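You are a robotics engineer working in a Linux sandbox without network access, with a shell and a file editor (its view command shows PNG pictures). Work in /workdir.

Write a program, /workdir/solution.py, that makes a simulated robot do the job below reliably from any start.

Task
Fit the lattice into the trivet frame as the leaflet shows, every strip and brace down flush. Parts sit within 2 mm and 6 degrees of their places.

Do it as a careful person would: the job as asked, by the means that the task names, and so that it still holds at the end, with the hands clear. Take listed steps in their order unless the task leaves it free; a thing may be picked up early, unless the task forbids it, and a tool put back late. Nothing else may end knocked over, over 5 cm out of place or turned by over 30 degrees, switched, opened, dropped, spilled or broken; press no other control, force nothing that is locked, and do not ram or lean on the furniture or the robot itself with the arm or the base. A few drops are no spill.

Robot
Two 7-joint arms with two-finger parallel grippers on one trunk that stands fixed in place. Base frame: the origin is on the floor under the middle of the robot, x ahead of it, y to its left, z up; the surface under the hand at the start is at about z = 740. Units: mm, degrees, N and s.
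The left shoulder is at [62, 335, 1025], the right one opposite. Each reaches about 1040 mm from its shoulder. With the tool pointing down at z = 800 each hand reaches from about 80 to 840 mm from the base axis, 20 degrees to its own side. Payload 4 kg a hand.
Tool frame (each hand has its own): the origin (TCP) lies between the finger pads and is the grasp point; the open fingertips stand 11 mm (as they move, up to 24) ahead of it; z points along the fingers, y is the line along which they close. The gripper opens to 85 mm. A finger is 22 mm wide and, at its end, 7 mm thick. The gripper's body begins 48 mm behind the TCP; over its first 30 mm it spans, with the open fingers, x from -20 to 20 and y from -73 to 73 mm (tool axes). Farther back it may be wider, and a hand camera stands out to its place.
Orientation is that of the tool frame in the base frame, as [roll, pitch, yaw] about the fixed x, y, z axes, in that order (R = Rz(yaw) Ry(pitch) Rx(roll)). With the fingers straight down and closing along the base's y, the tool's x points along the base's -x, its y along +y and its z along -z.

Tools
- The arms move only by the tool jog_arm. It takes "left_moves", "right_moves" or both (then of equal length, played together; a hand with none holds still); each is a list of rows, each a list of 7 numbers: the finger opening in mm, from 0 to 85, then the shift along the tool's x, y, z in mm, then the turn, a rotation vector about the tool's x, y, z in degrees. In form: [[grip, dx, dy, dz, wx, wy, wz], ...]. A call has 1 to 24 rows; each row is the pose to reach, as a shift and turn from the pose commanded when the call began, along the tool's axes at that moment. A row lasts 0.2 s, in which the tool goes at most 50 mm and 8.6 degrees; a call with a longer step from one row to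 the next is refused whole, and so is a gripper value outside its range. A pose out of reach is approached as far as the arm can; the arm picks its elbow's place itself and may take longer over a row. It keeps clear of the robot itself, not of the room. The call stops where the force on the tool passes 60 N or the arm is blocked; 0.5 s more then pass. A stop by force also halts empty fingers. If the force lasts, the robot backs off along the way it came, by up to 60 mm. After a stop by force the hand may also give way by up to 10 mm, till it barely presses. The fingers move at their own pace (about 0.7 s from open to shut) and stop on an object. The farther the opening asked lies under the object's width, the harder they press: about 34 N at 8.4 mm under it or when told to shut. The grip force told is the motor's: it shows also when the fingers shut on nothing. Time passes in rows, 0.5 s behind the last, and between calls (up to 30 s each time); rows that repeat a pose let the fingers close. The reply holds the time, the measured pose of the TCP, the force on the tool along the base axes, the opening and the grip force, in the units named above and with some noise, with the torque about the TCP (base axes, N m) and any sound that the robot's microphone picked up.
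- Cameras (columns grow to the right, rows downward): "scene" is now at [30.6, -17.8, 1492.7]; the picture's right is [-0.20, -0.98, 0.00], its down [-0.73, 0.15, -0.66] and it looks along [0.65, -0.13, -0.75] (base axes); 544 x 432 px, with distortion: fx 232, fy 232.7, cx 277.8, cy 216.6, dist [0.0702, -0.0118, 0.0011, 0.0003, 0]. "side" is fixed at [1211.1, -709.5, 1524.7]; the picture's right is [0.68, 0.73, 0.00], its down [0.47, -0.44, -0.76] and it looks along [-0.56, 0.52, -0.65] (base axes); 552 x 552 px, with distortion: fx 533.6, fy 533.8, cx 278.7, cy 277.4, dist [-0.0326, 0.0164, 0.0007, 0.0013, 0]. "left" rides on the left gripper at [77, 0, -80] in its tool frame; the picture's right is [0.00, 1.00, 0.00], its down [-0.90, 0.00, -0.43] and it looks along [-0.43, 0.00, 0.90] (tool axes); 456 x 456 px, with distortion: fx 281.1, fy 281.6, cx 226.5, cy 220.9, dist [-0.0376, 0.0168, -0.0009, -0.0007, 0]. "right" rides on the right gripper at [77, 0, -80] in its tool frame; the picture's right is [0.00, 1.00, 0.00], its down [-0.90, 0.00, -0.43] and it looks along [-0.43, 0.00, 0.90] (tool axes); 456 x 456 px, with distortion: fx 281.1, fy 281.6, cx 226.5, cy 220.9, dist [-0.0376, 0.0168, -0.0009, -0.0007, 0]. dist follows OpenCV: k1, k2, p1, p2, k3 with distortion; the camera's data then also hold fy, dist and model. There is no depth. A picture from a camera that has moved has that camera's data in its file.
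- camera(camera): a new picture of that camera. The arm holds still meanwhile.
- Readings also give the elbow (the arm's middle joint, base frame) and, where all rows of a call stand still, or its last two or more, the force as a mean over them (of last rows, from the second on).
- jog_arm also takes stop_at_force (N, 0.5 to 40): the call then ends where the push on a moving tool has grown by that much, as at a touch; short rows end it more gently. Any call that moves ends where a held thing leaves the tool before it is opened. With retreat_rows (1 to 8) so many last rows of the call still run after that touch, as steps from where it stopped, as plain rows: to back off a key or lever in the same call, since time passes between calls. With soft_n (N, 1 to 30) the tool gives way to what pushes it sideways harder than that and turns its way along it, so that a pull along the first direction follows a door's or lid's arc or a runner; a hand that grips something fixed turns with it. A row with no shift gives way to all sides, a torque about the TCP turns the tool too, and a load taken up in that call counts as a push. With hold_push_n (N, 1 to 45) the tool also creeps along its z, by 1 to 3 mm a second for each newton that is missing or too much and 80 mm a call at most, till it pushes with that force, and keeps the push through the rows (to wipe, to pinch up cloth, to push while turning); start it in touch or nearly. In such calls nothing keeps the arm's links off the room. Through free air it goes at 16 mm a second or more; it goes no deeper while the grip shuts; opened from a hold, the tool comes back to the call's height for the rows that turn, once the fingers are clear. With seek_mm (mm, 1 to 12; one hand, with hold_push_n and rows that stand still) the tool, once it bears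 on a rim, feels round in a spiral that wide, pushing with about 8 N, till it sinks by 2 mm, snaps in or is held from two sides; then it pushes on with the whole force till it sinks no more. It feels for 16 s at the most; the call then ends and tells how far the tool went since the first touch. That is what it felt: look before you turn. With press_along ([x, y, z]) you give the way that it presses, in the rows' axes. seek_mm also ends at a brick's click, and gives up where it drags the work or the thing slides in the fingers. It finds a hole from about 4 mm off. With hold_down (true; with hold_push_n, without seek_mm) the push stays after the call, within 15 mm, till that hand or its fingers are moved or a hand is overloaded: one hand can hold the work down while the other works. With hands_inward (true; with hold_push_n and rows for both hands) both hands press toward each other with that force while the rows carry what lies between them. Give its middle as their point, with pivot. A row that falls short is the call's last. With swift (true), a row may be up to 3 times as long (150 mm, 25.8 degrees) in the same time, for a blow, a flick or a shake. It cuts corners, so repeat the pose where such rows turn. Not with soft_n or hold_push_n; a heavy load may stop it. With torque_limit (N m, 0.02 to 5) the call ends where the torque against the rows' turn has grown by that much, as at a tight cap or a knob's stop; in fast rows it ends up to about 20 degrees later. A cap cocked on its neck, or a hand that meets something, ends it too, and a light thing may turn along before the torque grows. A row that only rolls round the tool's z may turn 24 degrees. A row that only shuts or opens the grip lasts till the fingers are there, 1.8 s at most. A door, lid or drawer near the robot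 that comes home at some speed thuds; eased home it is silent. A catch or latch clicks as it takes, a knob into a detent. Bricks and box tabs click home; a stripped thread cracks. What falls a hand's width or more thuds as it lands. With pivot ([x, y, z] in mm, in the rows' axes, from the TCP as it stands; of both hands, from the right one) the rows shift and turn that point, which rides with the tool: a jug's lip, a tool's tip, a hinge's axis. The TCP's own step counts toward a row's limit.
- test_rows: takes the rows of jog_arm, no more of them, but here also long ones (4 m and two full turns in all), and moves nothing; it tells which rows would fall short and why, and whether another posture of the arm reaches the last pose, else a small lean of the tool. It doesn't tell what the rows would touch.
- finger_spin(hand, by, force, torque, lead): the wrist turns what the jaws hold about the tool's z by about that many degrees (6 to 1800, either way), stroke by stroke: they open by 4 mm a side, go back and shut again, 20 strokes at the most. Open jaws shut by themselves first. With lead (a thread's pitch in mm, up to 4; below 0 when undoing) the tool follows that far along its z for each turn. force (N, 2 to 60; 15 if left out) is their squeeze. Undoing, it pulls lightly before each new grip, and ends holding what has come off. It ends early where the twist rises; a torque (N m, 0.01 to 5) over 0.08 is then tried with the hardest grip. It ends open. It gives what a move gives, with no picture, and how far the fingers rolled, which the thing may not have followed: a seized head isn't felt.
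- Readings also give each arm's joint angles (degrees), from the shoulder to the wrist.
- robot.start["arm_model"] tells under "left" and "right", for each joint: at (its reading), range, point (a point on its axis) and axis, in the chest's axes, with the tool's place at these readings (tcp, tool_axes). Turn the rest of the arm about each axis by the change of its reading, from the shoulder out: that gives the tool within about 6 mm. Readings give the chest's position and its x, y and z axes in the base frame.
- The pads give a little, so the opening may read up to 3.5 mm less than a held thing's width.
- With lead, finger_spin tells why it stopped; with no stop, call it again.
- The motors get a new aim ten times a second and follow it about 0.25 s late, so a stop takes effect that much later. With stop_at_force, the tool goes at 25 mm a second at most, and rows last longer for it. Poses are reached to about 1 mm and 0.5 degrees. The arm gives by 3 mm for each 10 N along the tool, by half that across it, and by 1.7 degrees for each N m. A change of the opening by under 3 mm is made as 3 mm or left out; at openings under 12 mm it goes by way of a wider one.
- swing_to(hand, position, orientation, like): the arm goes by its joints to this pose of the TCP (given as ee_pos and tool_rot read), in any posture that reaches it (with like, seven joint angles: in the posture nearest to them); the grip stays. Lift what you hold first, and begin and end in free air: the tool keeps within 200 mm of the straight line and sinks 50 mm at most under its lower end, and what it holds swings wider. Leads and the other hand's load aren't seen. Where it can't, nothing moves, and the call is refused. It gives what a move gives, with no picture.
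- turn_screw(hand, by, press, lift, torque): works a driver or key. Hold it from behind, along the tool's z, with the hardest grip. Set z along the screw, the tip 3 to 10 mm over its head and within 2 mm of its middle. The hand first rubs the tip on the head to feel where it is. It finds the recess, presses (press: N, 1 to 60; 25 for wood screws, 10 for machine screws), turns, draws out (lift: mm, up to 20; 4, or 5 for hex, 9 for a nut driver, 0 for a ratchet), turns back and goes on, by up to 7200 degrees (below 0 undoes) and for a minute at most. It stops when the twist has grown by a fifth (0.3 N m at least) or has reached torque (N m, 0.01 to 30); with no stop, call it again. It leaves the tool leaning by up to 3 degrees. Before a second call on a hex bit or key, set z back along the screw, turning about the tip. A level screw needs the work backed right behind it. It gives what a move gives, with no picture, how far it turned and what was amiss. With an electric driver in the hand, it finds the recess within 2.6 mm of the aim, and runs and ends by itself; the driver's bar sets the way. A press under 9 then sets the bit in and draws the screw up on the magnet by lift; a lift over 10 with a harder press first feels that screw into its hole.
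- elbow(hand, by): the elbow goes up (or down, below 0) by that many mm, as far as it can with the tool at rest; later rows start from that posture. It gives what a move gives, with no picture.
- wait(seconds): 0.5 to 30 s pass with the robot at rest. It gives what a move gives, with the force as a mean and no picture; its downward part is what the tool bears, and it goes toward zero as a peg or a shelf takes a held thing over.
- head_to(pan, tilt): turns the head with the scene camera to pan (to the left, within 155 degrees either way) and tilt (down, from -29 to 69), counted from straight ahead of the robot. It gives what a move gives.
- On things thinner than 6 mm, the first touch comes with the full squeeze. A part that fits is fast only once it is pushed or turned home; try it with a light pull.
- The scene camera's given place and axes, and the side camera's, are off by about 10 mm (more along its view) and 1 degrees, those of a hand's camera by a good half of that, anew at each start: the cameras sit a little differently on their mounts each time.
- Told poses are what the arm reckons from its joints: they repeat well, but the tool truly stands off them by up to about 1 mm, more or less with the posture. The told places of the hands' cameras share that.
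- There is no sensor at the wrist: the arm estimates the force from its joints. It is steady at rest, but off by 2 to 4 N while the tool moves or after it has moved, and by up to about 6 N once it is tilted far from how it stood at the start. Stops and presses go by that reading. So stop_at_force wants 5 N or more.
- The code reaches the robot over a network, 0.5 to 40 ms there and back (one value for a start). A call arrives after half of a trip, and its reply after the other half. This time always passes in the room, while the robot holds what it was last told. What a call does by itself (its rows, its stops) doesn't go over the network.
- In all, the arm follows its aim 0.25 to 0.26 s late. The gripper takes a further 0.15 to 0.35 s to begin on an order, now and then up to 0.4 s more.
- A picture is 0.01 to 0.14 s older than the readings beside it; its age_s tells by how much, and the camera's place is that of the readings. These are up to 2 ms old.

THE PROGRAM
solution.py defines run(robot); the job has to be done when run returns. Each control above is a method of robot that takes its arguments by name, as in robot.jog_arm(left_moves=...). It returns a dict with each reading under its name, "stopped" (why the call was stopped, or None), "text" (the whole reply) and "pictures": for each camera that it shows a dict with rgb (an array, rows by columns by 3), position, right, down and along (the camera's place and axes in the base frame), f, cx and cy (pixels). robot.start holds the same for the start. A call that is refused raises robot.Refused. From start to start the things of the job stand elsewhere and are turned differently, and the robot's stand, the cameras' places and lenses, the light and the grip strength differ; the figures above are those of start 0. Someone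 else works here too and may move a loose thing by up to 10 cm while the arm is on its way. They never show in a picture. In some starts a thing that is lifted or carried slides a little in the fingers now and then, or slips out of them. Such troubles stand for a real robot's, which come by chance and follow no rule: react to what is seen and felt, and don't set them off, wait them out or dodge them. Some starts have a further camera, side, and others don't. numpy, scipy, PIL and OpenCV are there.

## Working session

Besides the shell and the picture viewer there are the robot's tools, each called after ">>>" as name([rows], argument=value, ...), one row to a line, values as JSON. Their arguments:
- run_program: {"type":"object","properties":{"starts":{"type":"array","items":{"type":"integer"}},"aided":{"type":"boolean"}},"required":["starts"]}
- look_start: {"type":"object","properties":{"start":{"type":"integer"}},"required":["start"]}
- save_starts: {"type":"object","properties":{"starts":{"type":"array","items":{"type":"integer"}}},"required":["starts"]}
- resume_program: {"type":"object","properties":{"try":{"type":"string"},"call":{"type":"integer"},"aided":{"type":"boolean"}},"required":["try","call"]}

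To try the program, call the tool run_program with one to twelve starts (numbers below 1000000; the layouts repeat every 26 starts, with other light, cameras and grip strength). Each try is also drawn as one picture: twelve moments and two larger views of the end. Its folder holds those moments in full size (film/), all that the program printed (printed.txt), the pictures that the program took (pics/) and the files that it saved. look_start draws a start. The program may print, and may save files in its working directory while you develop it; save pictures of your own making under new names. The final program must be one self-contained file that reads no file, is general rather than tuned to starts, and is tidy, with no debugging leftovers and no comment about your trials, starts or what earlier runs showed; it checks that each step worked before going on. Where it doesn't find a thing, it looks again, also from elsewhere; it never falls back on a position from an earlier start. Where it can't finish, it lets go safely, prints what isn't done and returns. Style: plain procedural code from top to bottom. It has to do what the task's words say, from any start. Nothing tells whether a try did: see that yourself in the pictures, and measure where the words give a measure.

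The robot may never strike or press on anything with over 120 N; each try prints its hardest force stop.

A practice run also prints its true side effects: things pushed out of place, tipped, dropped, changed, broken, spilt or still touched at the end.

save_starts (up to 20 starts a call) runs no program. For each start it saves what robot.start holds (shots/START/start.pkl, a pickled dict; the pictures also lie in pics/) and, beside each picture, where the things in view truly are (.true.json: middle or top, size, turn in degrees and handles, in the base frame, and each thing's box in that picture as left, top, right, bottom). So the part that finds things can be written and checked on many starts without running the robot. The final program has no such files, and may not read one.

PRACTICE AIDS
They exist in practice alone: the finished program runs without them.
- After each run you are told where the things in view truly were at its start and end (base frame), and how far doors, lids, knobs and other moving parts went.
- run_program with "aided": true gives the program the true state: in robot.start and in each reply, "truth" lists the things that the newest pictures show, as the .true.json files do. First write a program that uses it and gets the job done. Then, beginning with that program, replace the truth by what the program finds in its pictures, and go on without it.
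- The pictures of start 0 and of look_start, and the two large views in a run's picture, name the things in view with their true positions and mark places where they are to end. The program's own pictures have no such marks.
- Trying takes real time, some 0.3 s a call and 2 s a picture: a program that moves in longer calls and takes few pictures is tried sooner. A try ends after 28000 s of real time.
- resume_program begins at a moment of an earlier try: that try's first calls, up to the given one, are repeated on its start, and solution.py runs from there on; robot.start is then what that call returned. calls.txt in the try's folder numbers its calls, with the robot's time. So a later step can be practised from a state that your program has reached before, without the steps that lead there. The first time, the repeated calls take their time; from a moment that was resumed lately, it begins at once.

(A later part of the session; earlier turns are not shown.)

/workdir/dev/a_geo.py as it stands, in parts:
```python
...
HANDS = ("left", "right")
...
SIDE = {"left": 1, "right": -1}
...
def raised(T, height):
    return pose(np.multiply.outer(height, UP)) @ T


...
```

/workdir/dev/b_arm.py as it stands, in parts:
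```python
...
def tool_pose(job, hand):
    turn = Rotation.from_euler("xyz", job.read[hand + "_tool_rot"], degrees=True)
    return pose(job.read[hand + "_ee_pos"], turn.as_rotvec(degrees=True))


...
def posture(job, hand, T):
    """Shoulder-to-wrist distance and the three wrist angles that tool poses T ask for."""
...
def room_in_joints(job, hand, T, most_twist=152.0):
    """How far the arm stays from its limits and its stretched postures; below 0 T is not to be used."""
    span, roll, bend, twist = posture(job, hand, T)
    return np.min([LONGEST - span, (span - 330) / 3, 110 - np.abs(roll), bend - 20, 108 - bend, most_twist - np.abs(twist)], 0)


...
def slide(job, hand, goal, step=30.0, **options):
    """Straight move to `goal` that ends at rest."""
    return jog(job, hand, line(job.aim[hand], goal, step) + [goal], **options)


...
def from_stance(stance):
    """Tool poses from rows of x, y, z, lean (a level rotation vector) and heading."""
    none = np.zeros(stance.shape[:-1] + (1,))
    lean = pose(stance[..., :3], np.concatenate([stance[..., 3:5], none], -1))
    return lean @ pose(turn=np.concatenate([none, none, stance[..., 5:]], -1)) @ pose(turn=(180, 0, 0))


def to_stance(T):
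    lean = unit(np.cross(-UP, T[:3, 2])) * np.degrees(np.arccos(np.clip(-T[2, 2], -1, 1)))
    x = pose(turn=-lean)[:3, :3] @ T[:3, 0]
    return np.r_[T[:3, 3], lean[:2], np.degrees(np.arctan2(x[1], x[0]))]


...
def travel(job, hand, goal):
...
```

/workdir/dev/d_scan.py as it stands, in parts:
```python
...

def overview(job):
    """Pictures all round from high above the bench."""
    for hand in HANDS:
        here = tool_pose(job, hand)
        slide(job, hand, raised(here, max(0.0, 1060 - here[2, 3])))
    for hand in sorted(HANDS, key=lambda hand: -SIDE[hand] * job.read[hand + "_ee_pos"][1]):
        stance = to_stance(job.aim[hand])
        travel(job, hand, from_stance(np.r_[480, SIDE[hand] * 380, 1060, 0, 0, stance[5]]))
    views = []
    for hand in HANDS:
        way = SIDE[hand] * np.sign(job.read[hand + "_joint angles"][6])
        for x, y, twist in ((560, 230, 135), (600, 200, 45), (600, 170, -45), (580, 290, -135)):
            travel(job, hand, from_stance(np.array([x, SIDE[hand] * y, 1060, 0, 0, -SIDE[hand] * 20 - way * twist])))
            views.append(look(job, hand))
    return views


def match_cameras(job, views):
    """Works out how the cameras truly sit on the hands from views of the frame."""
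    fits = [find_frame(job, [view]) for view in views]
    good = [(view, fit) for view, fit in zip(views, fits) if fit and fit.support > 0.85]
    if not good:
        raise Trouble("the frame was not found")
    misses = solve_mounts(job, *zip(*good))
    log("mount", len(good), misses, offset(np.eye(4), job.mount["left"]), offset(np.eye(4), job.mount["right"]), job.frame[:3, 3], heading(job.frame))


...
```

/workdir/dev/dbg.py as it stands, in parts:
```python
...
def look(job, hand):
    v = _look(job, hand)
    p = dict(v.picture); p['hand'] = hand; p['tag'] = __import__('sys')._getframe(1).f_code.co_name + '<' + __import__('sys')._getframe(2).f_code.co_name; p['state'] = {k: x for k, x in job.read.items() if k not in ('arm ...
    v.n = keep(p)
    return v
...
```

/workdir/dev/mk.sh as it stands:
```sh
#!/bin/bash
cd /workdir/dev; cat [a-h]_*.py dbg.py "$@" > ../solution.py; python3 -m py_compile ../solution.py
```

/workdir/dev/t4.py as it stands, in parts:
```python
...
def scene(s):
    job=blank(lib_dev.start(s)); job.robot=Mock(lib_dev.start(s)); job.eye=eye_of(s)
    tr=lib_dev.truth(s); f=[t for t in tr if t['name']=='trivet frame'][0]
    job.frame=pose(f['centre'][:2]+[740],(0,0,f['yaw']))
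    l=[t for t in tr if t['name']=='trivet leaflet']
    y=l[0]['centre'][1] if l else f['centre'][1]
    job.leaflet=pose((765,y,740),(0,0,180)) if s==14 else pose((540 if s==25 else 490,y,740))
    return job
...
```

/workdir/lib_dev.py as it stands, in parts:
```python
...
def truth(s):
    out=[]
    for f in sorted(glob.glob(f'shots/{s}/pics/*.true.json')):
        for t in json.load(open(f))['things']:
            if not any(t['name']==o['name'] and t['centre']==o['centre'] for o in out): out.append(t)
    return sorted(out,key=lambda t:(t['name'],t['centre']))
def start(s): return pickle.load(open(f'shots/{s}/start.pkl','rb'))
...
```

```bash
cd /workdir; cat dev/f_act.py dev/g_run.py dev/dbg.py
```

```text
# ---------------------------------------------------------------- handling the parts

TILT = {"bearer": 1.5, "cross": 1.5, "brace": 5.0}
LAST_ENTRY = {"bearer": 18.0, "cross": 9.0, "brace": 18.0}
LEAD = {"bearer": (-1.2, 0.5), "cross": (0.0, 0.0), "brace": (-2.0, 0.4)}


def shift(job, hand, goal, step=12.0):
    """A straight move that must not meet anything."""
    stopped = slide(job, hand, goal, step)
    if stopped:
        raise Trouble(f"the {hand} hand was stopped: {stopped}")


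def lower_until_touch(job, hand, beyond):
    """Goes down in steps of 1 mm, that many at most, till the tool lags behind its aim."""
    free = job.read[hand + "_ee_pos"][2] - job.aim[hand][2, 3]
    for _ in range(beyond):
        shift(job, hand, raised(job.aim[hand], -1.0))
        if job.read[hand + "_ee_pos"][2] - job.aim[hand][2, 3] - free > 1.0:
            return True
    return False


def close_on(job, hand, width):
    """Shuts the fingers, and tells whether something of that width is between them."""
    found = set_opening(job, hand, 0.0)
    if job.read[hand + "_finger_force"] < 15:
        found = set_opening(job, hand, 0.0)
    log("  closed", found, width, brief(job, hand))
    return max(width - 3.5, 1.5) < found < width + 2


def fit_held(job, hand, views, blockers=None):
    """Fits the held part in the views, allowing for a slip between the fingers. The first view tells where the tool is."""
    part, shape = job.held[hand], SHAPES[job.held[hand].kind]
    tool = views[0].tool if views[0].hand == hand else tool_pose(job, hand)
    loose = np.abs(part.pose[1, :3]) < 0.7
    doubt = np.r_[np.where(loose, 2.5, 1.5), np.where(loose, 0.6, 3.0)]
    tip = pose((0, 0, fingertip(job.read[hand + "_grip_width"]) - 5))
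    best = None
    for slip, turn in [(0, 0)] + list(grid((0, -8, 8), (0, -9, 9, -20, 20, -35, 35)))[1:]:
        guess = tool @ tip @ pose((slip, 0, 0), (0, turn, 0)) @ inv(tip) @ part.pose
        found = search_pose(job, views, shape, guess, doubt * 0.7, blockers)
        fit = fit_pose(job, views, shape, found, doubt, blockers, about=guess)
        if best is None or evidence(fit) > evidence(best) + 5:
            best = fit
        if best.support > 0.8:
            break
    best.in_hand = inv(tool) @ best.pose
    log("  held", [v.n for v in views], round(best.support, 2), best.count, offset(part.pose, best.in_hand))
    return best


def pick_up(job, plan):
    """Picks a loose part up, after a last look that it still lies there."""
    hand, part, grips = plan.hand, plan.part, GRIPS[plan.part.kind]
    width = grips.width[plan.grip]
    log("PICK", part.kind, part.pose[:3, 3], hand, round(plan.cost, 1), width, offset(np.eye(4), plan.pose), plan.spare)
    part.failures += 1
    job.opening[hand] = min(85.0, width + 40)
    above = backed(part.pose @ plan.pose, BACK)
    make_room(job, hand, [above, part.pose @ plan.pose])
    travel(job, hand, above)
    view = look(job, hand)
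    blockers = np.vstack([grown(fixed_things(job), -0.3), loose_things(job, part)])
    level = np.abs(part.pose[2, :3]) < 0.7
    doubt = np.r_[np.where(level, 2.0, 0.3), np.where(level, 0.3, 1.5)]
    found = search_pose(job, [view], SHAPES[part.kind], part.pose, doubt, blockers)
    fit = fit_pose(job, [view], SHAPES[part.kind], found, doubt, blockers, about=part.pose)
    moved = offset(part.pose, fit.pose)
    log("  last look", view.n, round(fit.support, 2), fit.count, moved)
    if fit.support < 0.6 or norm(moved[:3]) > 5 or norm(moved[3:]) > 5:
        forget(job, part)
        job.last_seen = part.pose[:3, 3]
        raise Trouble(f"a {part.kind} is no longer where it was")
    goal = fit.pose @ plan.pose
    job.opening[hand] = width + plan.spare
    shift(job, hand, backed(goal, 25))
    correct_aim(job, hand)
    shift(job, hand, backed(goal, -1.0 * grips.to_floor[plan.grip]), 6.0)
    forget(job, part)
    job.last_seen = part.pose[:3, 3]
    if not close_on(job, hand, width):
        set_opening(job, hand, width + plan.spare)
        shift(job, hand, backed(goal, BACK))
        raise Trouble(f"the fingers missed a {part.kind}")
    in_hand = inv(grips.poses[plan.grip]) @ pose(turn=(0, 0, 0))
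    miss = offset(goal, tool_pose(job, hand))
    job.held[hand] = Thing(kind=part.kind, pose=pose((-miss[0], 0, -miss[2])) @ in_hand, width=width, passes=0, failures=0)
    lifts = np.array([raised(job.aim[hand], 60), backed(job.aim[hand], 60), raised(backed(job.aim[hand], 25), 40)])
    carried = arm_boxes(job, hand, lifts, width)
    ease = np.minimum(room_in_joints(job, hand, lifts) + 4, 0) + clearance(carried, surroundings(job)) + (0.5, 0, 0)
    shift(job, hand, lifts[ease.argmax()])


def put_down(job, hand):
    """Lays the held part on a free spot of the bench."""
    part = job.held[hand]
    for P in plan_rest(job, hand):
        goal = P @ inv(part.pose)
        make_room(job, hand, [goal])
        poses = plan_route(job, hand, raised(goal, 45))
        if poses is not None:
            break
    else:
        raise Trouble("no free spot was found on the bench")
    log("PUT DOWN", P[:3, 3])
    follow(job, hand, poses)
    shift(job, hand, raised(goal, 5))
    lower_until_touch(job, hand, 10)
    job.held[hand], job.last_seen = None, P[:3, 3]
    set_opening(job, hand, part.width + SPARE)
    shift(job, hand, backed(job.aim[hand], BACK))


def hand_over(job, giver, slots):
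    """Passes the held part to the other hand, which takes it so that it can go on."""
    part, taker = job.held[giver], OTHER[giver]
    grips = GRIPS[part.kind]
    placing = placing_costs(job, part.kind, slots)
    for _ in range(3):
        costs = taking_costs(part.kind, giver, inv(part.pose), part.width, placing)
        if np.isinf(costs).all():
            return put_down(job, giver)
        meeting, grip = plan_meeting(job, giver, costs)
        log("HAND OVER", giver, meeting[:3, 3], meeting[:3, 2], offset(np.eye(4), grips.poses[grip]), round(costs[grip], 1))
        make_room(job, giver, [meeting])
        travel(job, giver, meeting)
        job.opening[taker] = 60.0 + 25 * (grips.width[grip] > 50)
        travel(job, taker, backed(tool_pose(job, giver) @ part.pose @ grips.poses[grip], BACK))
        own = fit_held(job, giver, [look(job, giver)])
        expected = part.pose
        if own.support > 0.7:
            part.pose = own.in_hand
        fit = fit_held(job, giver, [look(job, taker)])
        if fit.support > 0.6:
            part.pose = fit.in_hand
        slip = offset(expected, part.pose)
        if max(own.support, fit.support) > 0.6 and norm(slip[:3]) < 5 and norm(slip[3:]) < 6:
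            break
    else:
        return put_down(job, giver)
    goal = tool_pose(job, giver) @ part.pose @ grips.poses[grip]
    job.opening[taker] = grips.width[grip] + SPARE
    shift(job, taker, backed(goal, 35))
    correct_aim(job, taker)
    shift(job, taker, goal, 8.0)
    if not close_on(job, taker, grips.width[grip]):
        set_opening(job, taker, grips.width[grip] + SPARE)
        shift(job, taker, backed(goal, BACK))
        part.passes += 1
        raise Trouble(f"the {taker} hand missed the {part.kind}")
    job.held[giver] = None
    job.held[taker] = Thing(kind=part.kind, pose=inv(grips.poses[grip]), width=grips.width[grip], passes=part.passes + 1, failures=part.failures)
    set_opening(job, giver, part.width + SPARE - 4)
    shift(job, giver, backed(job.aim[giver], BACK))


# ---------------------------------------------------------------- working on the frame

def fit_work(job, view, blockers=None):
    """Fits the frame, with what sits in it, in one view."""
    shape = work_shape(job)
    found = search_pose(job, [view], shape, job.frame, (1.5, 1.5, 0.6, 0.05, 0.05, 0.7), blockers)
    return fit_pose(job, [view], shape, found, (3, 3, 0.8, 0.08, 0.08, 1.5), blockers, about=job.frame)


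def note_frame(job, T):
    turn = (heading(T) - heading(job.frame) + 45) % 90 - 45
    job.frame = pose(np.r_[T[:2, 3], job.bench], (0, 0, heading(job.frame) + turn))


def check_frame(job):
    """Looks where the frame lies now, also farther round if it has been moved. Returns the views."""
    hand = min(HANDS, key=lambda hand: 1000 * bool(job.held[hand]) - SIDE[hand] * job.frame[1, 3])
    park(job, OTHER[hand])
    views = []
    for distance, dx, dy in ((240, 0, 0), (340, 0, 0), (320, -60, 120), (320, -60, -120), (320, 100, 0)):
        view = look_at(job, hand, job.frame[:3, 3] + (dx, dy, RIM), distance)
        if view:
            views.append(view)
            fit = fit_work(job, view)
            found = None if fit.support > 0.8 else find_frame(job, [view], 0.5)
            if found:
                known = job.frame
                note_frame(job, found.pose)
                fit, job.frame = fit_work(job, view), known
            log("  frame", view.n, round(fit.support, 2), offset(job.frame, fit.pose))
            if fit.support > 0.7:
                note_frame(job, fit.pose)
                return views
    raise Trouble("the frame was not found")


def drag_frame(job, goal):
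    """Slides the frame over the bench, holding it by its rim."""
    check_frame(job)
    cost, hand, grip = plan_drag(job, goal)
    log("DRAG", job.frame[:3, 3], goal[:3, 3], hand, cost, grip[:3, 3])
    if np.isinf(cost):
        raise Trouble("no hand can slide the frame")
    job.opening[hand] = 14 + SPARE
    make_room(job, hand, [job.frame @ grip, goal @ grip])
    travel(job, hand, backed(job.frame @ grip, 40))
    fit = fit_work(job, look(job, hand))
    if fit.support < 0.65 or norm(offset(job.frame, fit.pose)[:3]) > 4:
        raise Trouble("the frame is no longer where it was")
    shift(job, hand, job.frame @ grip, 8.0)
    if close_on(job, hand, 14):
        start = job.aim[hand]
        stopped = slide(job, hand, goal @ inv(job.frame) @ start, 8.0)
        log("  dragged", stopped, brief(job, hand))
        note_frame(job, job.aim[hand] @ inv(start) @ job.frame)
    set_opening(job, hand, 14 + SPARE)
    shift(job, hand, backed(job.aim[hand], 50))
    check_frame(job)


def sight_over(job, hand, watching):
    """Measures the held part against the frame under it. Returns the frame's pose as this hand sees it."""
    part = job.held[hand]
    views = [look(job, hand)] + ([look(job, OTHER[hand])] if watching else [])
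    cover = grown(placed(views[0].tool, part_box(part)), 3)
    fits = [fit_work(job, view, cover) for view in views]
    log("  work", [(round(f.support, 2), f.count) for f in fits], *[offset(job.frame, f.pose) for f in fits])
    if fits[0].support < 0.6:
        raise Trouble("the frame is no longer where it was")
    frame = fits[0].pose
    note_frame(job, frame)
    if watching and fits[1].support > 0.6:
        views[1].told = frame @ inv(fits[1].pose) @ views[1].told
    else:
        views = views[:1]
    if len(views) > 1: fit_held(job, hand, views[:1])
    fit = fit_held(job, hand, views)
    if fit.support < 0.55:
        part.failures += 1
        raise Trouble(f"the {part.kind} does not sit in the fingers as it should")
    part.pose = fit.in_hand
    return frame


def wiggle_rows(size):
    """Offsets along and across a part, 1 mm apart, round a loop that wide."""
    corners = np.array([(0, 0), (-0.7, 0), (-0.7, 1), (-0.7, -1), (0.7, -1), (0.7, 1), (0.7, 0), (0, 0)]) * size
    counts = np.ceil(norm(np.diff(corners, axis=0), axis=1)).astype(int)
    return np.vstack([np.linspace(a, b, count + 1)[1:] for a, b, count in zip(corners, corners[1:], counts)])


def work_in(job, hand, seat):
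    """Feels the held part down into its seat, one end first, wiggling it lightly wherever it bears on an edge.

    Returns the height over the seat at which it came to rest.
    """
    part = job.held[hand]
    kind, half = part.kind, HALF[part.kind][0]
    dip = half * np.sin(np.radians(TILT[kind]))

    def tool_at(end, height, along=0.0, aside=0.0, pivot=0.0):
        tilted = np.clip((height + dip - LAST_ENTRY[kind] + 5) / 3, 0, 1)
        lead = LEAD[kind][int(height - dip < 15.5)] * tilted
        turn = (0, end * TILT[kind] * tilted, -end * pivot * np.degrees(aside / half))
        T = seat @ pose((end * (lead + along), aside * (1 - pivot), height - 9), turn) @ pose(9 * UP) @ inv(part.pose)
        T[2, 3] = np.round(T[2, 3] - level) + level
        return T

    def lag():
        return job.read[hand + "_ee_pos"][2] - job.aim[hand][2, 3] - free

    level = job.aim[hand][2, 3]
    tilts = np.array([tool_at(end, 10 + dip) if kind == "cross" else tool_at(end, 18) for end in (1, -1)])
    ease = np.minimum(room_in_joints(job, hand, tilts), 10) + clearance(arm_boxes(job, hand, tilts, 6.0)[:, 7:11], leaflet_boxes(job), 20.0)
    end = (1, -1)[ease.argmax()]
    height = np.ceil(20 + dip)
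    shift(job, hand, tool_at(end, height + 2), 3.0)
    shift(job, hand, tool_at(end, height), 3.0)
    free = job.read[hand + "_ee_pos"][2] - job.aim[hand][2, 3]
    trace = []
    while height > -4:
        near_edge = min(abs(height - 18), abs(height - LAST_ENTRY[kind])) < dip + 2.5
        height -= 1 if near_edge or height < 3 else 2
        shift(job, hand, tool_at(end, height), 3.0)
        trace.append(f"{height:.0f}:{lag():.1f}")
        for attempt, size in enumerate((1.3, 1.5, 2.0, 2.0, 3.0, 3.0)):
            if lag() < 1.1 or height + lag() < 1.0:
                break
            pivot = 0.5 * ((height < LAST_ENTRY[kind]) != attempt % 2)
            jog(job, hand, [tool_at(end, height, along, aside, pivot) for along, aside in wiggle_rows(size)])
            trace.append(f"w{lag():.1f}")
        if lag() > 1.5 or lag() > 1.1 and height + lag() >= 1.0 and False:
            break
    log("  trace", *trace)
    return height + lag()


def insert(job, hand, slot, seat):
    """Puts the held part into its slot and lets go of it."""
    part, watcher = job.held[hand], OTHER[hand]
    part.pose = part.pose @ inv(seat) @ slot.pose
    log("INSERT", part.kind, hand, slot.pose[:2, 3])
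    above = raised(job.frame @ slot.pose @ inv(part.pose), 50)
    make_room(job, hand, [above, raised(above, -50)])
    travel(job, hand, above)
    low = raised(job.frame @ slot.pose, 35)
    watching = look_at(job, watcher, part_points(part.kind, low), 200, side_directions(low, 0.9)) is not None
    frame = sight_over(job, hand, watching)
    if np.isinf(seat_costs(job, hand, part.kind, inv(part.pose)[None], [slot])[0, 0]):
        raise Trouble(f"the {part.kind} has slid too far in the fingers")
    shift(job, hand, raised(frame @ slot.pose @ inv(part.pose), 28))
    correct_aim(job, hand)
    frame = sight_over(job, hand, watching)
    height = work_in(job, hand, frame @ slot.pose)
    if height > 1.5:
        sight_over(job, hand, watching)
        log("  stuck at", offset(job.frame @ slot.pose, tool_pose(job, hand) @ part.pose))
        part.failures += 1
        shift(job, hand, raised(job.aim[hand], 50 - height), 4.0)
        raise Trouble(f"the {part.kind} did not go in")
    shift(job, hand, raised(job.aim[hand], 1.0))
    job.held[hand] = None
    set_opening(job, hand, 2 * HALF[part.kind][1] + 8)
    shift(job, hand, backed(job.aim[hand], 20), 5.0)
    job.opening[hand] = 60.0
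    shift(job, hand, backed(job.aim[hand], 45))
    views = [look(job, hand)] + ([look(job, watcher)] if watching else [])
    log("  seated", height, measure_seat(job, slot, views))
    slot.filled = True


def measure_seat(job, slot, views):
    """How far the part in a slot is from its place, and how well the views bear that out."""
    filled, slot.filled = slot.filled, False
    own = grown(placed(job.frame @ slot.pose, SHAPES[slot.kind]["solid"]), 1.5)
    for view, fit in [(view, fit_work(job, view, own)) for view in views]:
        view.told = job.frame @ inv(fit.pose) @ view.told
    place = job.frame @ slot.pose
    blockers = grown(fixed_things(job), -0.2)
    slot.filled = filled
    swing = np.degrees(1.5 / HALF[slot.kind][0])
    found = search_pose(job, views, SHAPES[slot.kind], place, (0.4, 0.3, 1.5, 0.5, swing, swing / 5), blockers)
    fit = fit_pose(job, views, SHAPES[slot.kind], found, (0.5, 0.4, 4, 1, 3 * swing, swing / 3), blockers, about=place)
    return offset(place, fit.pose), fit.support


# ---------------------------------------------------------------- the job

def new_job(robot):
    job = Thing(robot=robot, read={}, bench=BENCH, frame=None, home=None, leaflet=None, boards=[], loose=[],
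                slots=build_slots(), last_seen=None, white={}, mount_doubt=10.0, random=np.random.default_rng(0),
                mount={hand: np.eye(4) for hand in HANDS}, held={hand: None for hand in HANDS},
                opening={hand: 85.0 for hand in HANDS},
                shoulder={hand: np.array([60.0, 330.0 * SIDE[hand], 1025.0]) for hand in HANDS})
    take_readings(job, robot.start)
    job.aim = {hand: tool_pose(job, hand) for hand in HANDS}
    job.eye = {hand: inv(job.aim[hand]) @ told_pose(robot.start["pictures"][hand]) for hand in HANDS}
    return job


def search_near(job, point):
    """Looks for missing parts round a point, in a ring that widens while one is missing."""
    views = []
    for radius in (70, 160):
        for angle in np.radians((45, 135, 225, 315)) + radius / 115:
            spot = np.r_[point[:2] + radius * np.array([np.cos(angle), np.sin(angle)]), job.bench]
            views.append(look_at(job, nearer_hand(job, point), spot, 240))
        take_stock(job, [view for view in views if view])
        if sum(missing(job, kind) for kind in HALF) <= 0:
            return


def advance(job, slots):
    """Takes the next step toward filling one of the slots."""
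    for hand, part in job.held.items():
        if part:
            if part.failures > 2 or part.passes > 3:
                return put_down(job, hand)
            costs = seat_costs(job, hand, part.kind, inv(part.pose)[None], slots)[0]
            if np.isinf(costs).all():
                return hand_over(job, hand, slots)
            return insert(job, hand, *seats_of(slots)[costs.argmin()])
    if job.last_seen is not None and sum(missing(job, kind) for kind in HALF) > 0:
        point, job.last_seen = job.last_seen, None
        return search_near(job, point)
    plan = plan_fetch(job, slots)
    if plan is None:
        raise Trouble(f"no {slots[0].kind} was found that a hand can take")
    pick_up(job, plan)


def recover(job):
    """Gets the hands up into free air and looks where the frame is."""
    for hand in HANDS:
        if not job.held[hand] and job.opening[hand] == 0:
            set_opening(job, hand, job.read[hand + "_grip_width"] + 12)
        here = job.aim[hand]
        if here[2, 3] < job.bench + 95:
            slide(job, hand, raised(here, job.bench + 100 - here[2, 3]), 10.0)
    check_frame(job)


def assemble(job):
    troubles = 0
    for step in (2, 3, 4, 5):
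        while slots := [slot for slot in job.slots if slot.step == step and not slot.filled]:
            checkpoint(job)
            try:
                advance(job, slots)
            except Trouble as trouble:
                log("TROUBLE", trouble)
                troubles += 1
                if troubles > 5:
                    return
                recover(job)


def run(robot):
    job = new_job(robot)
    get_bearings(job)
    checkpoint(job)
    place = plan_frame_place(job)
    if place is not None:
        drag_frame(job, place)
    assemble(job)


import pickle, time, os
np.set_printoptions(suppress=True, linewidth=220, precision=2, legacy='1.25')
_LOG = open('log.txt', 'w')
_N = [0]; _CALLS = [0]; _JOB = [None]
def log(*a):
    print(*a, file=_LOG, flush=True)
def keep(p):
    with open('views.pkl', 'ab') as f:
        pickle.dump(p, f)
    _N[0] += 1
    return _N[0] - 1
_look = look
def look(job, hand):
    v = _look(job, hand)
    p = dict(v.picture); p['hand'] = hand; p['tag'] = __import__('sys')._getframe(1).f_code.co_name + '<' + __import__('sys')._getframe(2).f_code.co_name; p['state'] = {k: x for k, x in job.read.items() if k not in ('arm_model', 'text')}
    v.n = keep(p)
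    return v
class Counting:
    def __init__(s, r): s.r = r; s.Refused = r.Refused; s.start = r.start
    def __getattr__(s, n):
        def call(**k):
            _CALLS[0] += 1
            return getattr(s.r, n)(**k)
        return call
_new_job = new_job
def new_job(robot):
    return _new_job(Counting(robot))
def checkpoint(job):
    for p in job.loose: p.views = [] if p.checked else p.views
    pickle.dump({k: v for k, v in vars(job).items() if k != 'robot'}, open(f'job{_CALLS[0]}.pkl', 'wb'))
    log('-- call', _CALLS[0], 't', job.read['clock'], 'cpu', round(time.process_time()))
def restore(robot, run, call):
    job = Thing(robot=Counting(robot), **pickle.load(open(f'/workdir/runs/{run}/job{call}.pkl', 'rb'))); _CALLS[0] = call
    return job
def brief(job, h):
    r = job.read
    return f"F={r[h+'_contact_force']} w={r[h+'_grip_width']} ff={r[h+'_finger_force']}"
```

```bash
cd /workdir; cat dev/off.py dev/mock.py dev/t4.py lib_dev.py; ls start0/pics runs/017_start21 shots/21 shots/21/pics
```

```text
import sys,pickle,time,glob
sys.path.insert(0,'/workdir')
import os; os.chdir('/workdir')
import lib_dev
from lib_dev import sheet
for f in sorted(glob.glob('/workdir/dev/[a-h]_*.py')): exec(compile(open(f).read(),f,'exec'))
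np.set_printoptions(suppress=True,linewidth=200,precision=2)
def log(*a): print(*a)
def blank(read):
    job = Thing(robot=None, read=dict(read), frame=None, leaflet=None, boards=[], loose=[], slots=[], bench=BENCH, mount={h:np.eye(4) for h in HANDS}, mount_doubt=10.0,
                held={h: None for h in HANDS}, opening={h: 85.0 for h in HANDS}, random=np.random.default_rng(0),
                shoulder={h: np.array([60.0, 330.0 * SIDE[h], 1025.0]) for h in HANDS})
    job.aim={h:tool_pose(job,h) for h in HANDS}
    return job
def replay(job,p):
    job.read=dict(p['state']); job.robot=Thing(camera=lambda camera:{'pictures':{camera:p}})
    v=look(job,p['hand']); v.tag=p.get('tag'); return v
def draw(job,view,items,sc=2,crop=None):
    im=cv2.resize(view.picture['rgb'],None,fx=sc,fy=sc,interpolation=cv2.INTER_CUBIC)
    for it in items:
        shape,T=it[:2]; col=it[2] if len(it)>2 else (0,255,255)
        s=seen_edges(job,view,SHAPES[shape] if isinstance(shape,str) else shape,T)
        if len(s.points)==0: continue
        for u in edge_geometry(s,T)[0]: cv2.circle(im,(int((u[0]+.5)*sc),int((u[1]+.5)*sc)),1 if sc>1.5 else 0,col,-1)
    return im
def drawboxes(job,view,B,im,sc,col=(255,0,255)):
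    eye=inv(camera_pose(job,view))
    for b in B:
        for ax in range(3):
            for s1 in (-1,1):
                for s2 in (-1,1):
                    o=b[3]+s1*b[4,(ax+1)%3]*b[(ax+1)%3]+s2*b[4,(ax+2)%3]*b[(ax+2)%3]
                    Q=apply(eye,o+np.linspace(-1,1,8)[:,None]*b[4,ax]*b[ax]); Q=Q[Q[:,2]>15]
                    if len(Q)>1: cv2.polylines(im,[np.clip((pixels(view,Q)+.5)*sc,-5000,5000).astype(np.int32)],False,col,1)
    return im
def load(run):
    d=pickle.load(open(glob.glob(f'/workdir/runs/{run}')[-1]+'/job.pkl','rb')); return Thing(robot=None,**d)

def eye_of(start):
    st=lib_dev.start(start) if isinstance(start,int) else start; j=blank(st); return {h:inv(tool_pose(j,h))@told_pose(st['pictures'][h]) for h in HANDS}
class Mock:
    class Refused(Exception): pass
    def __init__(s,start):
        s.start=start; s.read={k:v for k,v in start.items() if k!='pictures'}; s.job=blank(start)
        s.T={h:tool_pose(s.job,h) for h in HANDS}; s.calls=0; s.rows=0
        s.tw={h:SIDE[h]*start[h+'_joint angles'][6] for h in HANDS}
    def jog_arm(s,left_moves=None,right_moves=None,**kw):
        s.calls+=1
        for h,rows in (('left',left_moves),('right',right_moves)):
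            if not rows: continue
            rows=np.array(rows); s.rows+=len(rows); P=nudged(s.T[h],rows[:,1:])
            d=offset(np.concatenate([s.T[h][None],P[:-1]]),P)
            assert len(rows)<=24 and norm(d[:,:3],axis=1).max()<=50 and norm(d[:,3:],axis=1).max()<=8.6
            s.tw[h]=np.unwrap(np.r_[s.tw[h],posture(s.job,h,P)[3]],period=360)[-1]
            s.T[h]=P[-1]; s.read[h+'_ee_pos']=P[-1][:3,3].tolist(); s.read[h+'_tool_rot']=Rotation.from_matrix(P[-1][:3,:3]).as_euler('xyz',degrees=True).tolist()
            s.read[h+'_joint angles']=[0]*6+[SIDE[h]*s.tw[h]]; s.read[h+'_grip_width']=rows[-1,0]
        return dict(s.read,stopped=None)
    def camera(s,camera):
        p=dict(s.start['pictures'][camera]); T=s.T[camera]
        p.update(position=apply(T,[77,0,-80]),right=T[:3,1],down=T[:3,:3]@unit(np.array([-.9,0,-.43])),along=T[:3,:3]@unit(np.array([-.43,0,.9])))
        return {'pictures':{camera:p}}
exec(open('/workdir/dev/off.py').read()); exec(open('/workdir/dev/mock.py').read())
def scene(s):
    job=blank(lib_dev.start(s)); job.robot=Mock(lib_dev.start(s)); job.eye=eye_of(s)
    tr=lib_dev.truth(s); f=[t for t in tr if t['name']=='trivet frame'][0]
    job.frame=pose(f['centre'][:2]+[740],(0,0,f['yaw']))
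    l=[t for t in tr if t['name']=='trivet leaflet']
    y=l[0]['centre'][1] if l else f['centre'][1]
    job.leaflet=pose((765,y,740),(0,0,180)) if s==14 else pose((540 if s==25 else 490,y,740))
    return job
if __name__=='__main__':
  for s in (0,7,14,19,25):
    job=scene(s); t=time.time(); L=job.leaflet; job.leaflet=None
    try:
        overview(job); job.leaflet=L; V=survey(job); print(s,len(V),job.robot.calls,job.robot.rows,round(time.time()-t,1))
        print([int(np.degrees(np.arccos(-(v.tool[:3,:3]@AIM)[2]))) for v in V])
    except Trouble as e: print(s,e)
import json,glob,pickle,numpy as np
def truth(s):
    out=[]
    for f in sorted(glob.glob(f'shots/{s}/pics/*.true.json')):
        for t in json.load(open(f))['things']:
            if not any(t['name']==o['name'] and t['centre']==o['centre'] for o in out): out.append(t)
    return sorted(out,key=lambda t:(t['name'],t['centre']))
def start(s): return pickle.load(open(f'shots/{s}/start.pkl','rb'))
import cv2
def proj(p,P):
    P=np.asarray(P,float); d=P-p['position']
    x=d@p['right']/(d@p['along']); y=d@p['down']/(d@p['along'])
    k1,k2,p1,p2,k3=p['dist']; r=x*x+y*y; f=1+k1*r+k2*r*r+k3*r**3
    return np.stack([p['cx']+p['f']*(x*f+2*p1*x*y+p2*(r+2*x*x)),p['cy']+p['fy']*(y*f+p1*(r+2*y*y)+2*p2*x*y)],-1)
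def warp(p,o,u,v,w,h,s=1):
    U,V=np.meshgrid(np.arange(int(w*s))/s,np.arange(int(h*s))/s)
    P=np.array(o)+U[...,None]*np.array(u)+V[...,None]*np.array(v)
    m=proj(p,P).astype(np.float32)
    return cv2.remap(p['rgb'],m[...,0],m[...,1],cv2.INTER_CUBIC)
def sheet(ims,n=3,sc=1.0,name='v.png',labels=None):
    out=[]
    for i,im in enumerate(ims):
        im=cv2.resize(np.ascontiguousarray(im),None,fx=sc,fy=sc,interpolation=cv2.INTER_CUBIC)
        if im.ndim==2: im=np.dstack([im]*3)
        cv2.putText(im,str(labels[i] if labels else i),(5,22),0,.7,(255,0,0),2); out.append(im)
    H=max(o.shape[0] for o in out); W=max(o.shape[1] for o in out)
    out=[np.pad(o,((0,H-o.shape[0]),(0,W-o.shape[1]),(0,0))) for o in out]
    while len(out)%n: out.append(out[0]*0)
    cv2.imwrite(name,np.vstack([np.hstack(out[i:i+n]) for i in range(0,len(out),n)])[...,::-1])
def views(run):
    import os
    out=[]; f=open(glob.glob(f'/workdir/runs/{run}')[-1]+'/views.pkl','rb')
    while True:
        try: out.append(pickle.load(f))
        except EOFError: return out
runs/017_start21:
calls.txt
film.png
log.txt
printed.txt
solution.py

shots/21:
pics
start.pkl

shots/21/pics:
000_left.json
000_left.png
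000_left.true.json
000_right.json
000_right.png
000_right.true.json
000_scene.json
000_scene.png
000_scene.true.json
000_side.json
000_side.png
000_side.true.json

start0/pics:
000_left.json
000_left.png
000_right.json
000_right.png
000_scene.json
000_scene.png
000_side.json
000_side.png
```

View /workdir/start0/pics/000_side.png

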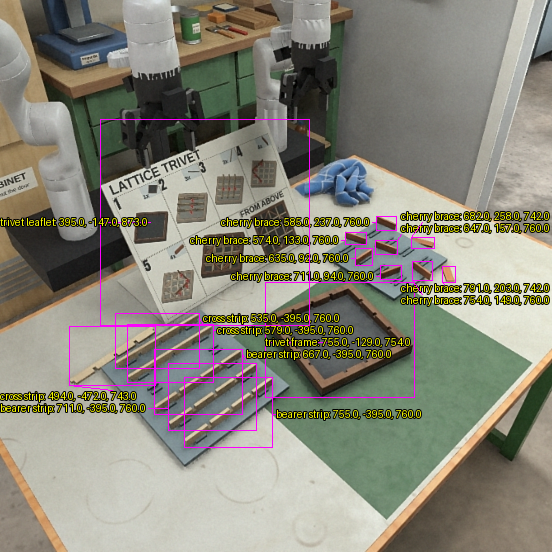

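```bash
cd /workdir; export OMP_NUM_THREADS=1 OPENBLAS_NUM_THREADS=1; cat runs/017_start21/calls.txt | cut -c1-200; cat runs/017_start21/printed.txt | tail -20; python3 - <<'E'
import lib_dev
for s in range(26):
    st=lib_dev.start(s)
    print(s,[ (st[h+'_ee_pos'],st[h+'_tool_rot'],st[h+'_joint angles'][6]) for h in ('left','right')])
for t in lib_dev.truth(21): print({k:t[k] for k in t if k in('name','centre','size','yaw')})
E
nproc; free -g
```

```text
1 1.2 s jog_arm
2 2.1 s jog_arm
3 5.4 s jog_arm
4 8.7 s jog_arm
Traceback (most recent call last):
  File "solution.py", line 1851, in run
    get_bearings(job)
    ~~~~~~~~~~~~^^^^^
  File "solution.py", line 1182, in get_bearings
    views = overview(job)
  File "solution.py", line 1091, in overview
    travel(job, hand, from_stance(np.r_[480, SIDE[hand] * 380, 1060, 0, 0, stance[5]]))
    ~~~~~~^^^^^^^^^^^^^^^^^^^^^^^^^^^^^^^^^^^^^^^^^^^^^^^^^^^^^^^^^^^^^^^^^^^^^^^^^^^^^
  File "solution.py", line 543, in travel
    raise Trouble(f"no clear way for the {hand} hand")
<run_path>.Trouble: no clear way for the right hand
0 [([452.6, 81.0, 1054.4], [-179.8, 0.0, 179.9], 140.6), ([468.1, -276.3, 1090.6], [-180.0, 0.1, -180.0], 144.8)]
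1 [([546.7, 306.6, 982.8], [-180.0, -0.1, -180.0], 144.7), ([420.0, -186.6, 1076.6], [179.9, 0.0, 180.0], 145.6)]
2 [([529.9, 118.0, 1025.7], [180.0, 0.0, 179.9], 142.3), ([491.9, -231.0, 988.8], [-180.0, 0.1, -180.0], 140.7)]
3 [([517.5, 165.5, 991.8], [180.0, 0.0, 180.0], 141.4), ([475.3, -263.5, 1060.5], [180.0, 0.0, 180.0], 139.8)]
4 [([313.7, 568.9, 1056.7], [-180.0, 0.0, -180.0], -135.8), ([434.9, -148.4, 1091.5], [-180.0, 0.0, -180.0], 142.9)]
5 [([487.5, 240.1, 1055.7], [180.0, 0.0, 180.0], 152.1), ([471.7, -269.8, 1068.2], [180.0, 0.0, -180.0], 141.0)]
6 [([507.5, 194.3, 1007.4], [-180.0, 0.0, 180.0], 141.3), ([497.4, -218.5, 1050.9], [-180.0, 0.0, -180.0], 143.7)]
7 [([473.5, 267.8, 1010.6], [180.0, 0.1, -179.9], 142.4), ([453.9, -78.5, 1076.9], [179.9, 0.0, -180.0], 142.7)]
8 [([468.9, 275.2, 1044.7], [180.0, 0.1, -180.0], 131.6), ([527.0, -133.0, 1010.9], [179.9, 0.0, -179.9], 140.8)]
9 [([519.5, 314.7, 987.7], [-180.0, 0.0, -179.9], 145.1), ([430.6, -161.9, 1068.3], [179.9, 0.0, -180.0], 143.0)]
10 [([509.4, 191.2, 1033.6], [180.0, 0.0, -180.0], 148.6), ([530.6, -315.7, 986.6], [180.0, 0.0, -180.0], 152.3)]
11 [([485.3, 244.4, 1037.0], [179.9, 0.0, 180.0], 161.7), ([484.3, -246.7, 1038.9], [-180.0, 0.0, -180.0], 139.6)]
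12 [([443.4, 120.7, 1077.4], [179.9, 0.0, 179.9], 142.2), ([474.3, -265.7, 1083.3], [179.9, 0.1, -180.0], 143.6)]
13 [([493.2, 228.1, 1049.6], [-180.0, 0.1, 179.9], 138.3), ([505.2, -200.7, 1006.0], [-180.0, 0.1, 180.0], 141.1)]
14 [([515.4, 171.9, 998.4], [180.0, 0.0, -180.0], 139.5), ([496.0, -222.6, 1055.7], [180.0, 0.1, 179.9], 141.2)]
15 [([412.5, 202.8, 1091.1], [-180.0, 0.2, 179.9], 141.8), ([506.6, -196.9, 1047.2], [-180.0, 0.0, -180.0], 144.8)]
16 [([497.8, 217.6, 989.7], [-179.9, 0.1, 180.0], 148.7), ([480.9, -254.0, 1026.0], [-180.0, 0.1, 179.9], 140.3)]
17 [([328.3, 553.2, 1064.4], [-179.9, 0.1, 179.9], -137.9), ([485.9, -243.1, 1013.3], [-179.8, 0.1, 179.9], 144.1)]
18 [([536.4, 260.7, 997.7], [179.9, -0.1, 179.9], 152.0), ([415.7, -197.3, 1085.5], [179.9, 0.0, 180.0], 137.6)]
19 [([521.9, 151.2, 1030.1], [-180.0, 0.0, 180.0], 148.6), ([536.8, -385.5, 1020.7], [180.0, 0.1, -180.0], -151.3)]
20 [([493.2, 228.9, 1055.9], [180.0, 0.2, 180.0], 139.1), ([426.6, -171.6, 1064.2], [-180.0, 0.0, -180.0], 143.9)]
21 [([502.6, 206.8, 1004.1], [-180.0, 0.1, -180.0], 148.3), ([481.3, -252.1, 1037.4], [-180.0, 0.0, -180.0], 140.1)]
22 [([448.5, 100.7, 1065.0], [180.0, 0.0, 180.0], 141.9), ([501.3, -379.1, 1080.6], [180.0, 0.0, -180.0], -150.4)]
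23 [([505.7, 197.9, 993.8], [-180.0, 0.0, 180.0], 145.7), ([493.9, -226.4, 1044.2], [-180.0, 0.1, -180.0], 139.6)]
24 [([513.4, 177.2, 993.6], [180.0, 0.0, 180.0], 142.4), ([412.8, -202.5, 1083.6], [179.9, -0.1, -180.0], 138.4)]
25 [([431.6, 622.8, 991.0], [180.0, 0.1, 180.0], -136.6), ([453.0, -300.6, 1053.7], [180.0, 0.0, 180.0], 138.8)]
{'name': 'bearer strip', 'centre': [667.0, -345.0, 760.0], 'size': [187.0, 6.0, 18.0], 'yaw': 90.0}
{'name': 'bearer strip', 'centre': [711.0, -345.0, 760.0], 'size': [187.0, 6.0, 18.0], 'yaw': 90.0}
{'name': 'bearer strip', 'centre': [755.0, -345.0, 760.0], 'size': [187.0, 6.0, 18.0], 'yaw': 90.0}
{'name': 'cherry brace', 'centre': [528.0, 267.0, 742.0], 'size': [56.0, 5.0, 18.0], 'yaw': 108.0}
{'name': 'cherry brace', 'centre': [542.0, 136.0, 742.0], 'size': [56.0, 5.0, 18.0], 'yaw': -76.0}
{'name': 'cherry brace', 'centre': [606.0, 182.0, 760.0], 'size': [56.0, 5.0, 18.0], 'yaw': 55.0}
{'name': 'cherry brace', 'centre': [638.0, 289.0, 749.0], 'size': [56.0, 5.0, 18.0], 'yaw': -15.0}
{'name': 'cherry brace', 'centre': [655.0, 221.0, 760.0], 'size': [56.0, 5.0, 18.0], 'yaw': -90.0}
{'name': 'cherry brace', 'centre': [708.0, 275.0, 760.0], 'size': [56.0, 5.0, 18.0], 'yaw': 77.0}
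{'name': 'cherry brace', 'centre': [738.0, 188.0, 760.0], 'size': [56.0, 5.0, 18.0], 'yaw': -24.0}
{'name': 'cherry brace', 'centre': [764.0, 259.0, 760.0], 'size': [56.0, 5.0, 18.0], 'yaw': 162.0}
{'name': 'cross strip', 'centre': [535.0, -345.0, 760.0], 'size': [187.0, 6.0, 18.0], 'yaw': 90.0}
{'name': 'cross strip', 'centre': [579.0, -345.0, 760.0], 'size': [187.0, 6.0, 18.0], 'yaw': 90.0}
{'name': 'cross strip', 'centre': [623.0, -345.0, 760.0], 'size': [187.0, 6.0, 18.0], 'yaw': 90.0}
{'name': 'trivet frame', 'centre': [659.0, -64.0, 754.0], 'size': [206.0, 206.0, 28.0], 'yaw': 76.0}
{'name': 'trivet leaflet', 'centre': [388.0, -69.0, 873.0], 'size': [420.0, 193.0, 265.0], 'yaw': 91.0}
1
               total        used        free      shared  buff/cache   available
Mem:               3           0           3           0           0           3
Swap:              0           0           0
```

```bash
cd /workdir; export OMP_NUM_THREADS=1 OPENBLAS_NUM_THREADS=1; cat > dev/t13.py <<'E'
__name__='x'
exec(open('/workdir/dev/t4.py').read())
for s in range(26):
    job=scene(s); t=time.time(); L=job.leaflet; job.leaflet=None; job.frame=None
    try:
        overview(job); print(s,job.robot.calls,job.robot.rows,round(time.time()-t,1))
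    except Trouble as e: print(s,e, job.robot.calls)
job=scene(21)
for h in HANDS:
    T=tool_pose(job,h); st=to_stance(T); G=from_stance(np.r_[480,SIDE[h]*380,1060,0,0,st[5]])
    print(h,st,posture(job,h,T),job.read[h+'_joint angles'],posture(job,h,G),room_in_joints(job,h,G,360))
E
python3 dev/t13.py
```

```text
0 no clear way for the right hand 4
1 no clear way for the left hand 4
2 no clear way for the right hand 4
3 no clear way for the right hand 4
4 no clear way for the left hand 3
5 no clear way for the right hand 4
6 no clear way for the right hand 4
7 no clear way for the left hand 4
8 no clear way for the left hand 4
9 no clear way for the left hand 4
10 no clear way for the right hand 4
11 no clear way for the right hand 4
12 no clear way for the right hand 4
13 no clear way for the left hand 4
14 no clear way for the right hand 4
15 no clear way for the left hand 4
16 no clear way for the right hand 4
17 no clear way for the left hand 3
18 no clear way for the left hand 4
19 no clear way for the left hand 7
20 no clear way for the left hand 4
21 no clear way for the right hand 4
22 no clear way for the left hand 7
23 no clear way for the right hand 4
24 no clear way for the right hand 4
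25 no clear way for the left hand 3
left [ 502.6  206.8 1004.1   -0.    -0.1 -180. ] (np.float64(542.1114397788677), np.float64(17.60344289273017), np.float64(73.70039465329094), np.float64(148.39951196903985)) [-10.4, 27.7, -40.3, 85.1, 18.3, 73.8, 148.3] (np.float64(545.5091658258365), np.float64(15.574331434167764), np.float64(81.00793115809759), np.float64(171.3496913650164)) 26.99206884190241
right [ 481.3 -252.1 1037.4   -0.    -0.  -180. ] (np.float64(535.8933755888386), np.float64(-16.2667976274733), np.float64(77.47263262595567), np.float64(-153.57012332453576)) [-32.0, 33.0, -71.1, 86.0, 31.3, 83.1, 140.1] (np.float64(545.5091658258365), np.float64(-15.574331434167764), np.float64(81.00793115809758), np.float64(-171.34969136501644)) 26.992068841902423
```

```bash
cd /workdir; export OMP_NUM_THREADS=1 OPENBLAS_NUM_THREADS=1; python3 - <<'E'
import re
p='dev/d_scan.py'; s=open(p).read()
a=s.index('def overview(job):'); b=s.index('def match_cameras')
s=s[:a]+'''def upright(job, hand, point, twist):
    """The tool pose at a point, with the fingers down, that asks that angle of the wrist."""
    return from_stance(np.r_[point, 0, 0, posture(job, hand, from_stance(np.r_[point, 0, 0, 0]))[3] - twist])


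def overview(job):
    """Pictures all round from high above the bench."""
    way = {hand: SIDE[hand] * np.sign(job.read[hand + "_joint angles"][6]) for hand in HANDS}
    for hand in HANDS:
        here = tool_pose(job, hand)
        slide(job, hand, raised(here, max(0.0, 1060 - here[2, 3])))
    for hand in sorted(HANDS, key=lambda hand: -SIDE[hand] * job.read[hand + "_ee_pos"][1]):
        travel(job, hand, upright(job, hand, (480, SIDE[hand] * 380, 1060), 135 * way[hand]))
    views = []
    for hand in HANDS:
        for x, y, twist in ((560, 230, 130), (600, 200, 42), (600, 170, -48), (580, 290, -130)):
            travel(job, hand, upright(job, hand, (x, SIDE[hand] * y, 1060), twist * way[hand]))
            views.append(look(job, hand))
    return views


'''+s[b:]
open(p,'w').write(s)
E
python3 dev/t13.py | head -26; bash dev/mk.sh
```

```text
0 12 122 0.2
1 12 121 0.2
2 12 124 0.2
3 12 121 0.2
4 12 120 0.2
5 12 118 0.2
6 12 119 0.2
7 12 123 0.2
8 12 121 0.2
9 12 121 0.2
10 12 120 0.2
11 12 118 0.2
12 12 121 0.2
13 12 119 0.2
14 12 121 0.2
15 12 119 0.2
16 12 121 0.2
17 12 119 0.2
18 12 121 0.2
19 12 123 0.2
20 12 119 0.2
21 12 119 0.2
22 12 123 0.2
23 12 120 0.2
24 12 121 0.2
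25 12 120 0.2
```

>>> run_program(starts=[21])

```text
start 21: the program ran to its end; ended at 1065 s after 807 calls; force stops 0; side effects: none; picture: runs/018_start21/film.png
truly, at the start (base frame, mm): trivet frame middle [659.0, -64.0, 754.0], turned 76.0 degrees; bearer strip middle [755.0, -345.0, 760.0], turned 90.0 degrees; cross strip middle [623.0, -345.0, 760.0], turned 90.0 degrees; bearer strip middle [711.0, -345.0, 760.0], turned 90.0 degrees; cross strip middle [579.0, -345.0, 760.0], turned 90.0 degrees; bearer strip middle [667.0, -345.0, 760.0], turned 90.0 degrees; cross strip middle [535.0, -345.0, 760.0], turned 90.0 degrees; cherry brace middle [708.0, 275.0, 760.0], turned 77.0 degrees; cherry brace middle [738.0, 188.0, 760.0], turned -24.0 degrees; cherry brace middle [655.0, 221.0, 760.0], turned -90.0 degrees; cherry brace middle [528.0, 267.0, 742.0], turned 108.0 degrees; cherry brace middle [764.0, 259.0, 760.0], turned 162.0 degrees; cherry brace middle [638.0, 289.0, 749.0], turned -15.0 degrees; cherry brace middle [606.0, 182.0, 760.0], turned 55.0 degrees; cherry brace middle [542.0, 136.0, 742.0], turned -76.0 degrees; trivet leaflet middle [388.0, -69.0, 873.0], turned 91.0 degrees
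truly, at the end (base frame, mm): trivet frame middle [659.0, -65.0, 754.0], turned 76.0 degrees; bearer strip middle [614.0, -53.0, 759.0], turned -104.0 degrees; cross strip middle [659.0, -65.0, 759.0], turned 166.0 degrees; bearer strip middle [703.0, -76.0, 759.0], turned 76.0 degrees; cross strip middle [648.0, -109.0, 759.0], turned 166.0 degrees; bearer strip middle [659.0, -65.0, 759.0], turned -104.0 degrees; cross strip middle [670.0, -20.0, 759.0], turned 166.0 degrees; cherry brace middle [653.0, 8.0, 759.0], turned 31.0 degrees; cherry brace middle [597.0, -26.0, 759.0], turned -150.0 degrees; cherry brace middle [620.0, -126.0, 759.0], turned -59.0 degrees; cherry brace middle [664.0, -137.0, 759.0], turned -149.0 degrees; cherry brace middle [698.0, -3.0, 759.0], turned 121.0 degrees; cherry brace middle [731.0, -59.0, 759.0], turned -59.0 degrees; cherry brace middle [586.0, -70.0, 759.0], turned 121.0 degrees; cherry brace middle [720.0, -103.0, 759.0], turned 31.0 degrees; strip board middle [645.0, -345.0, 748.0], turned 90.0 degrees
```

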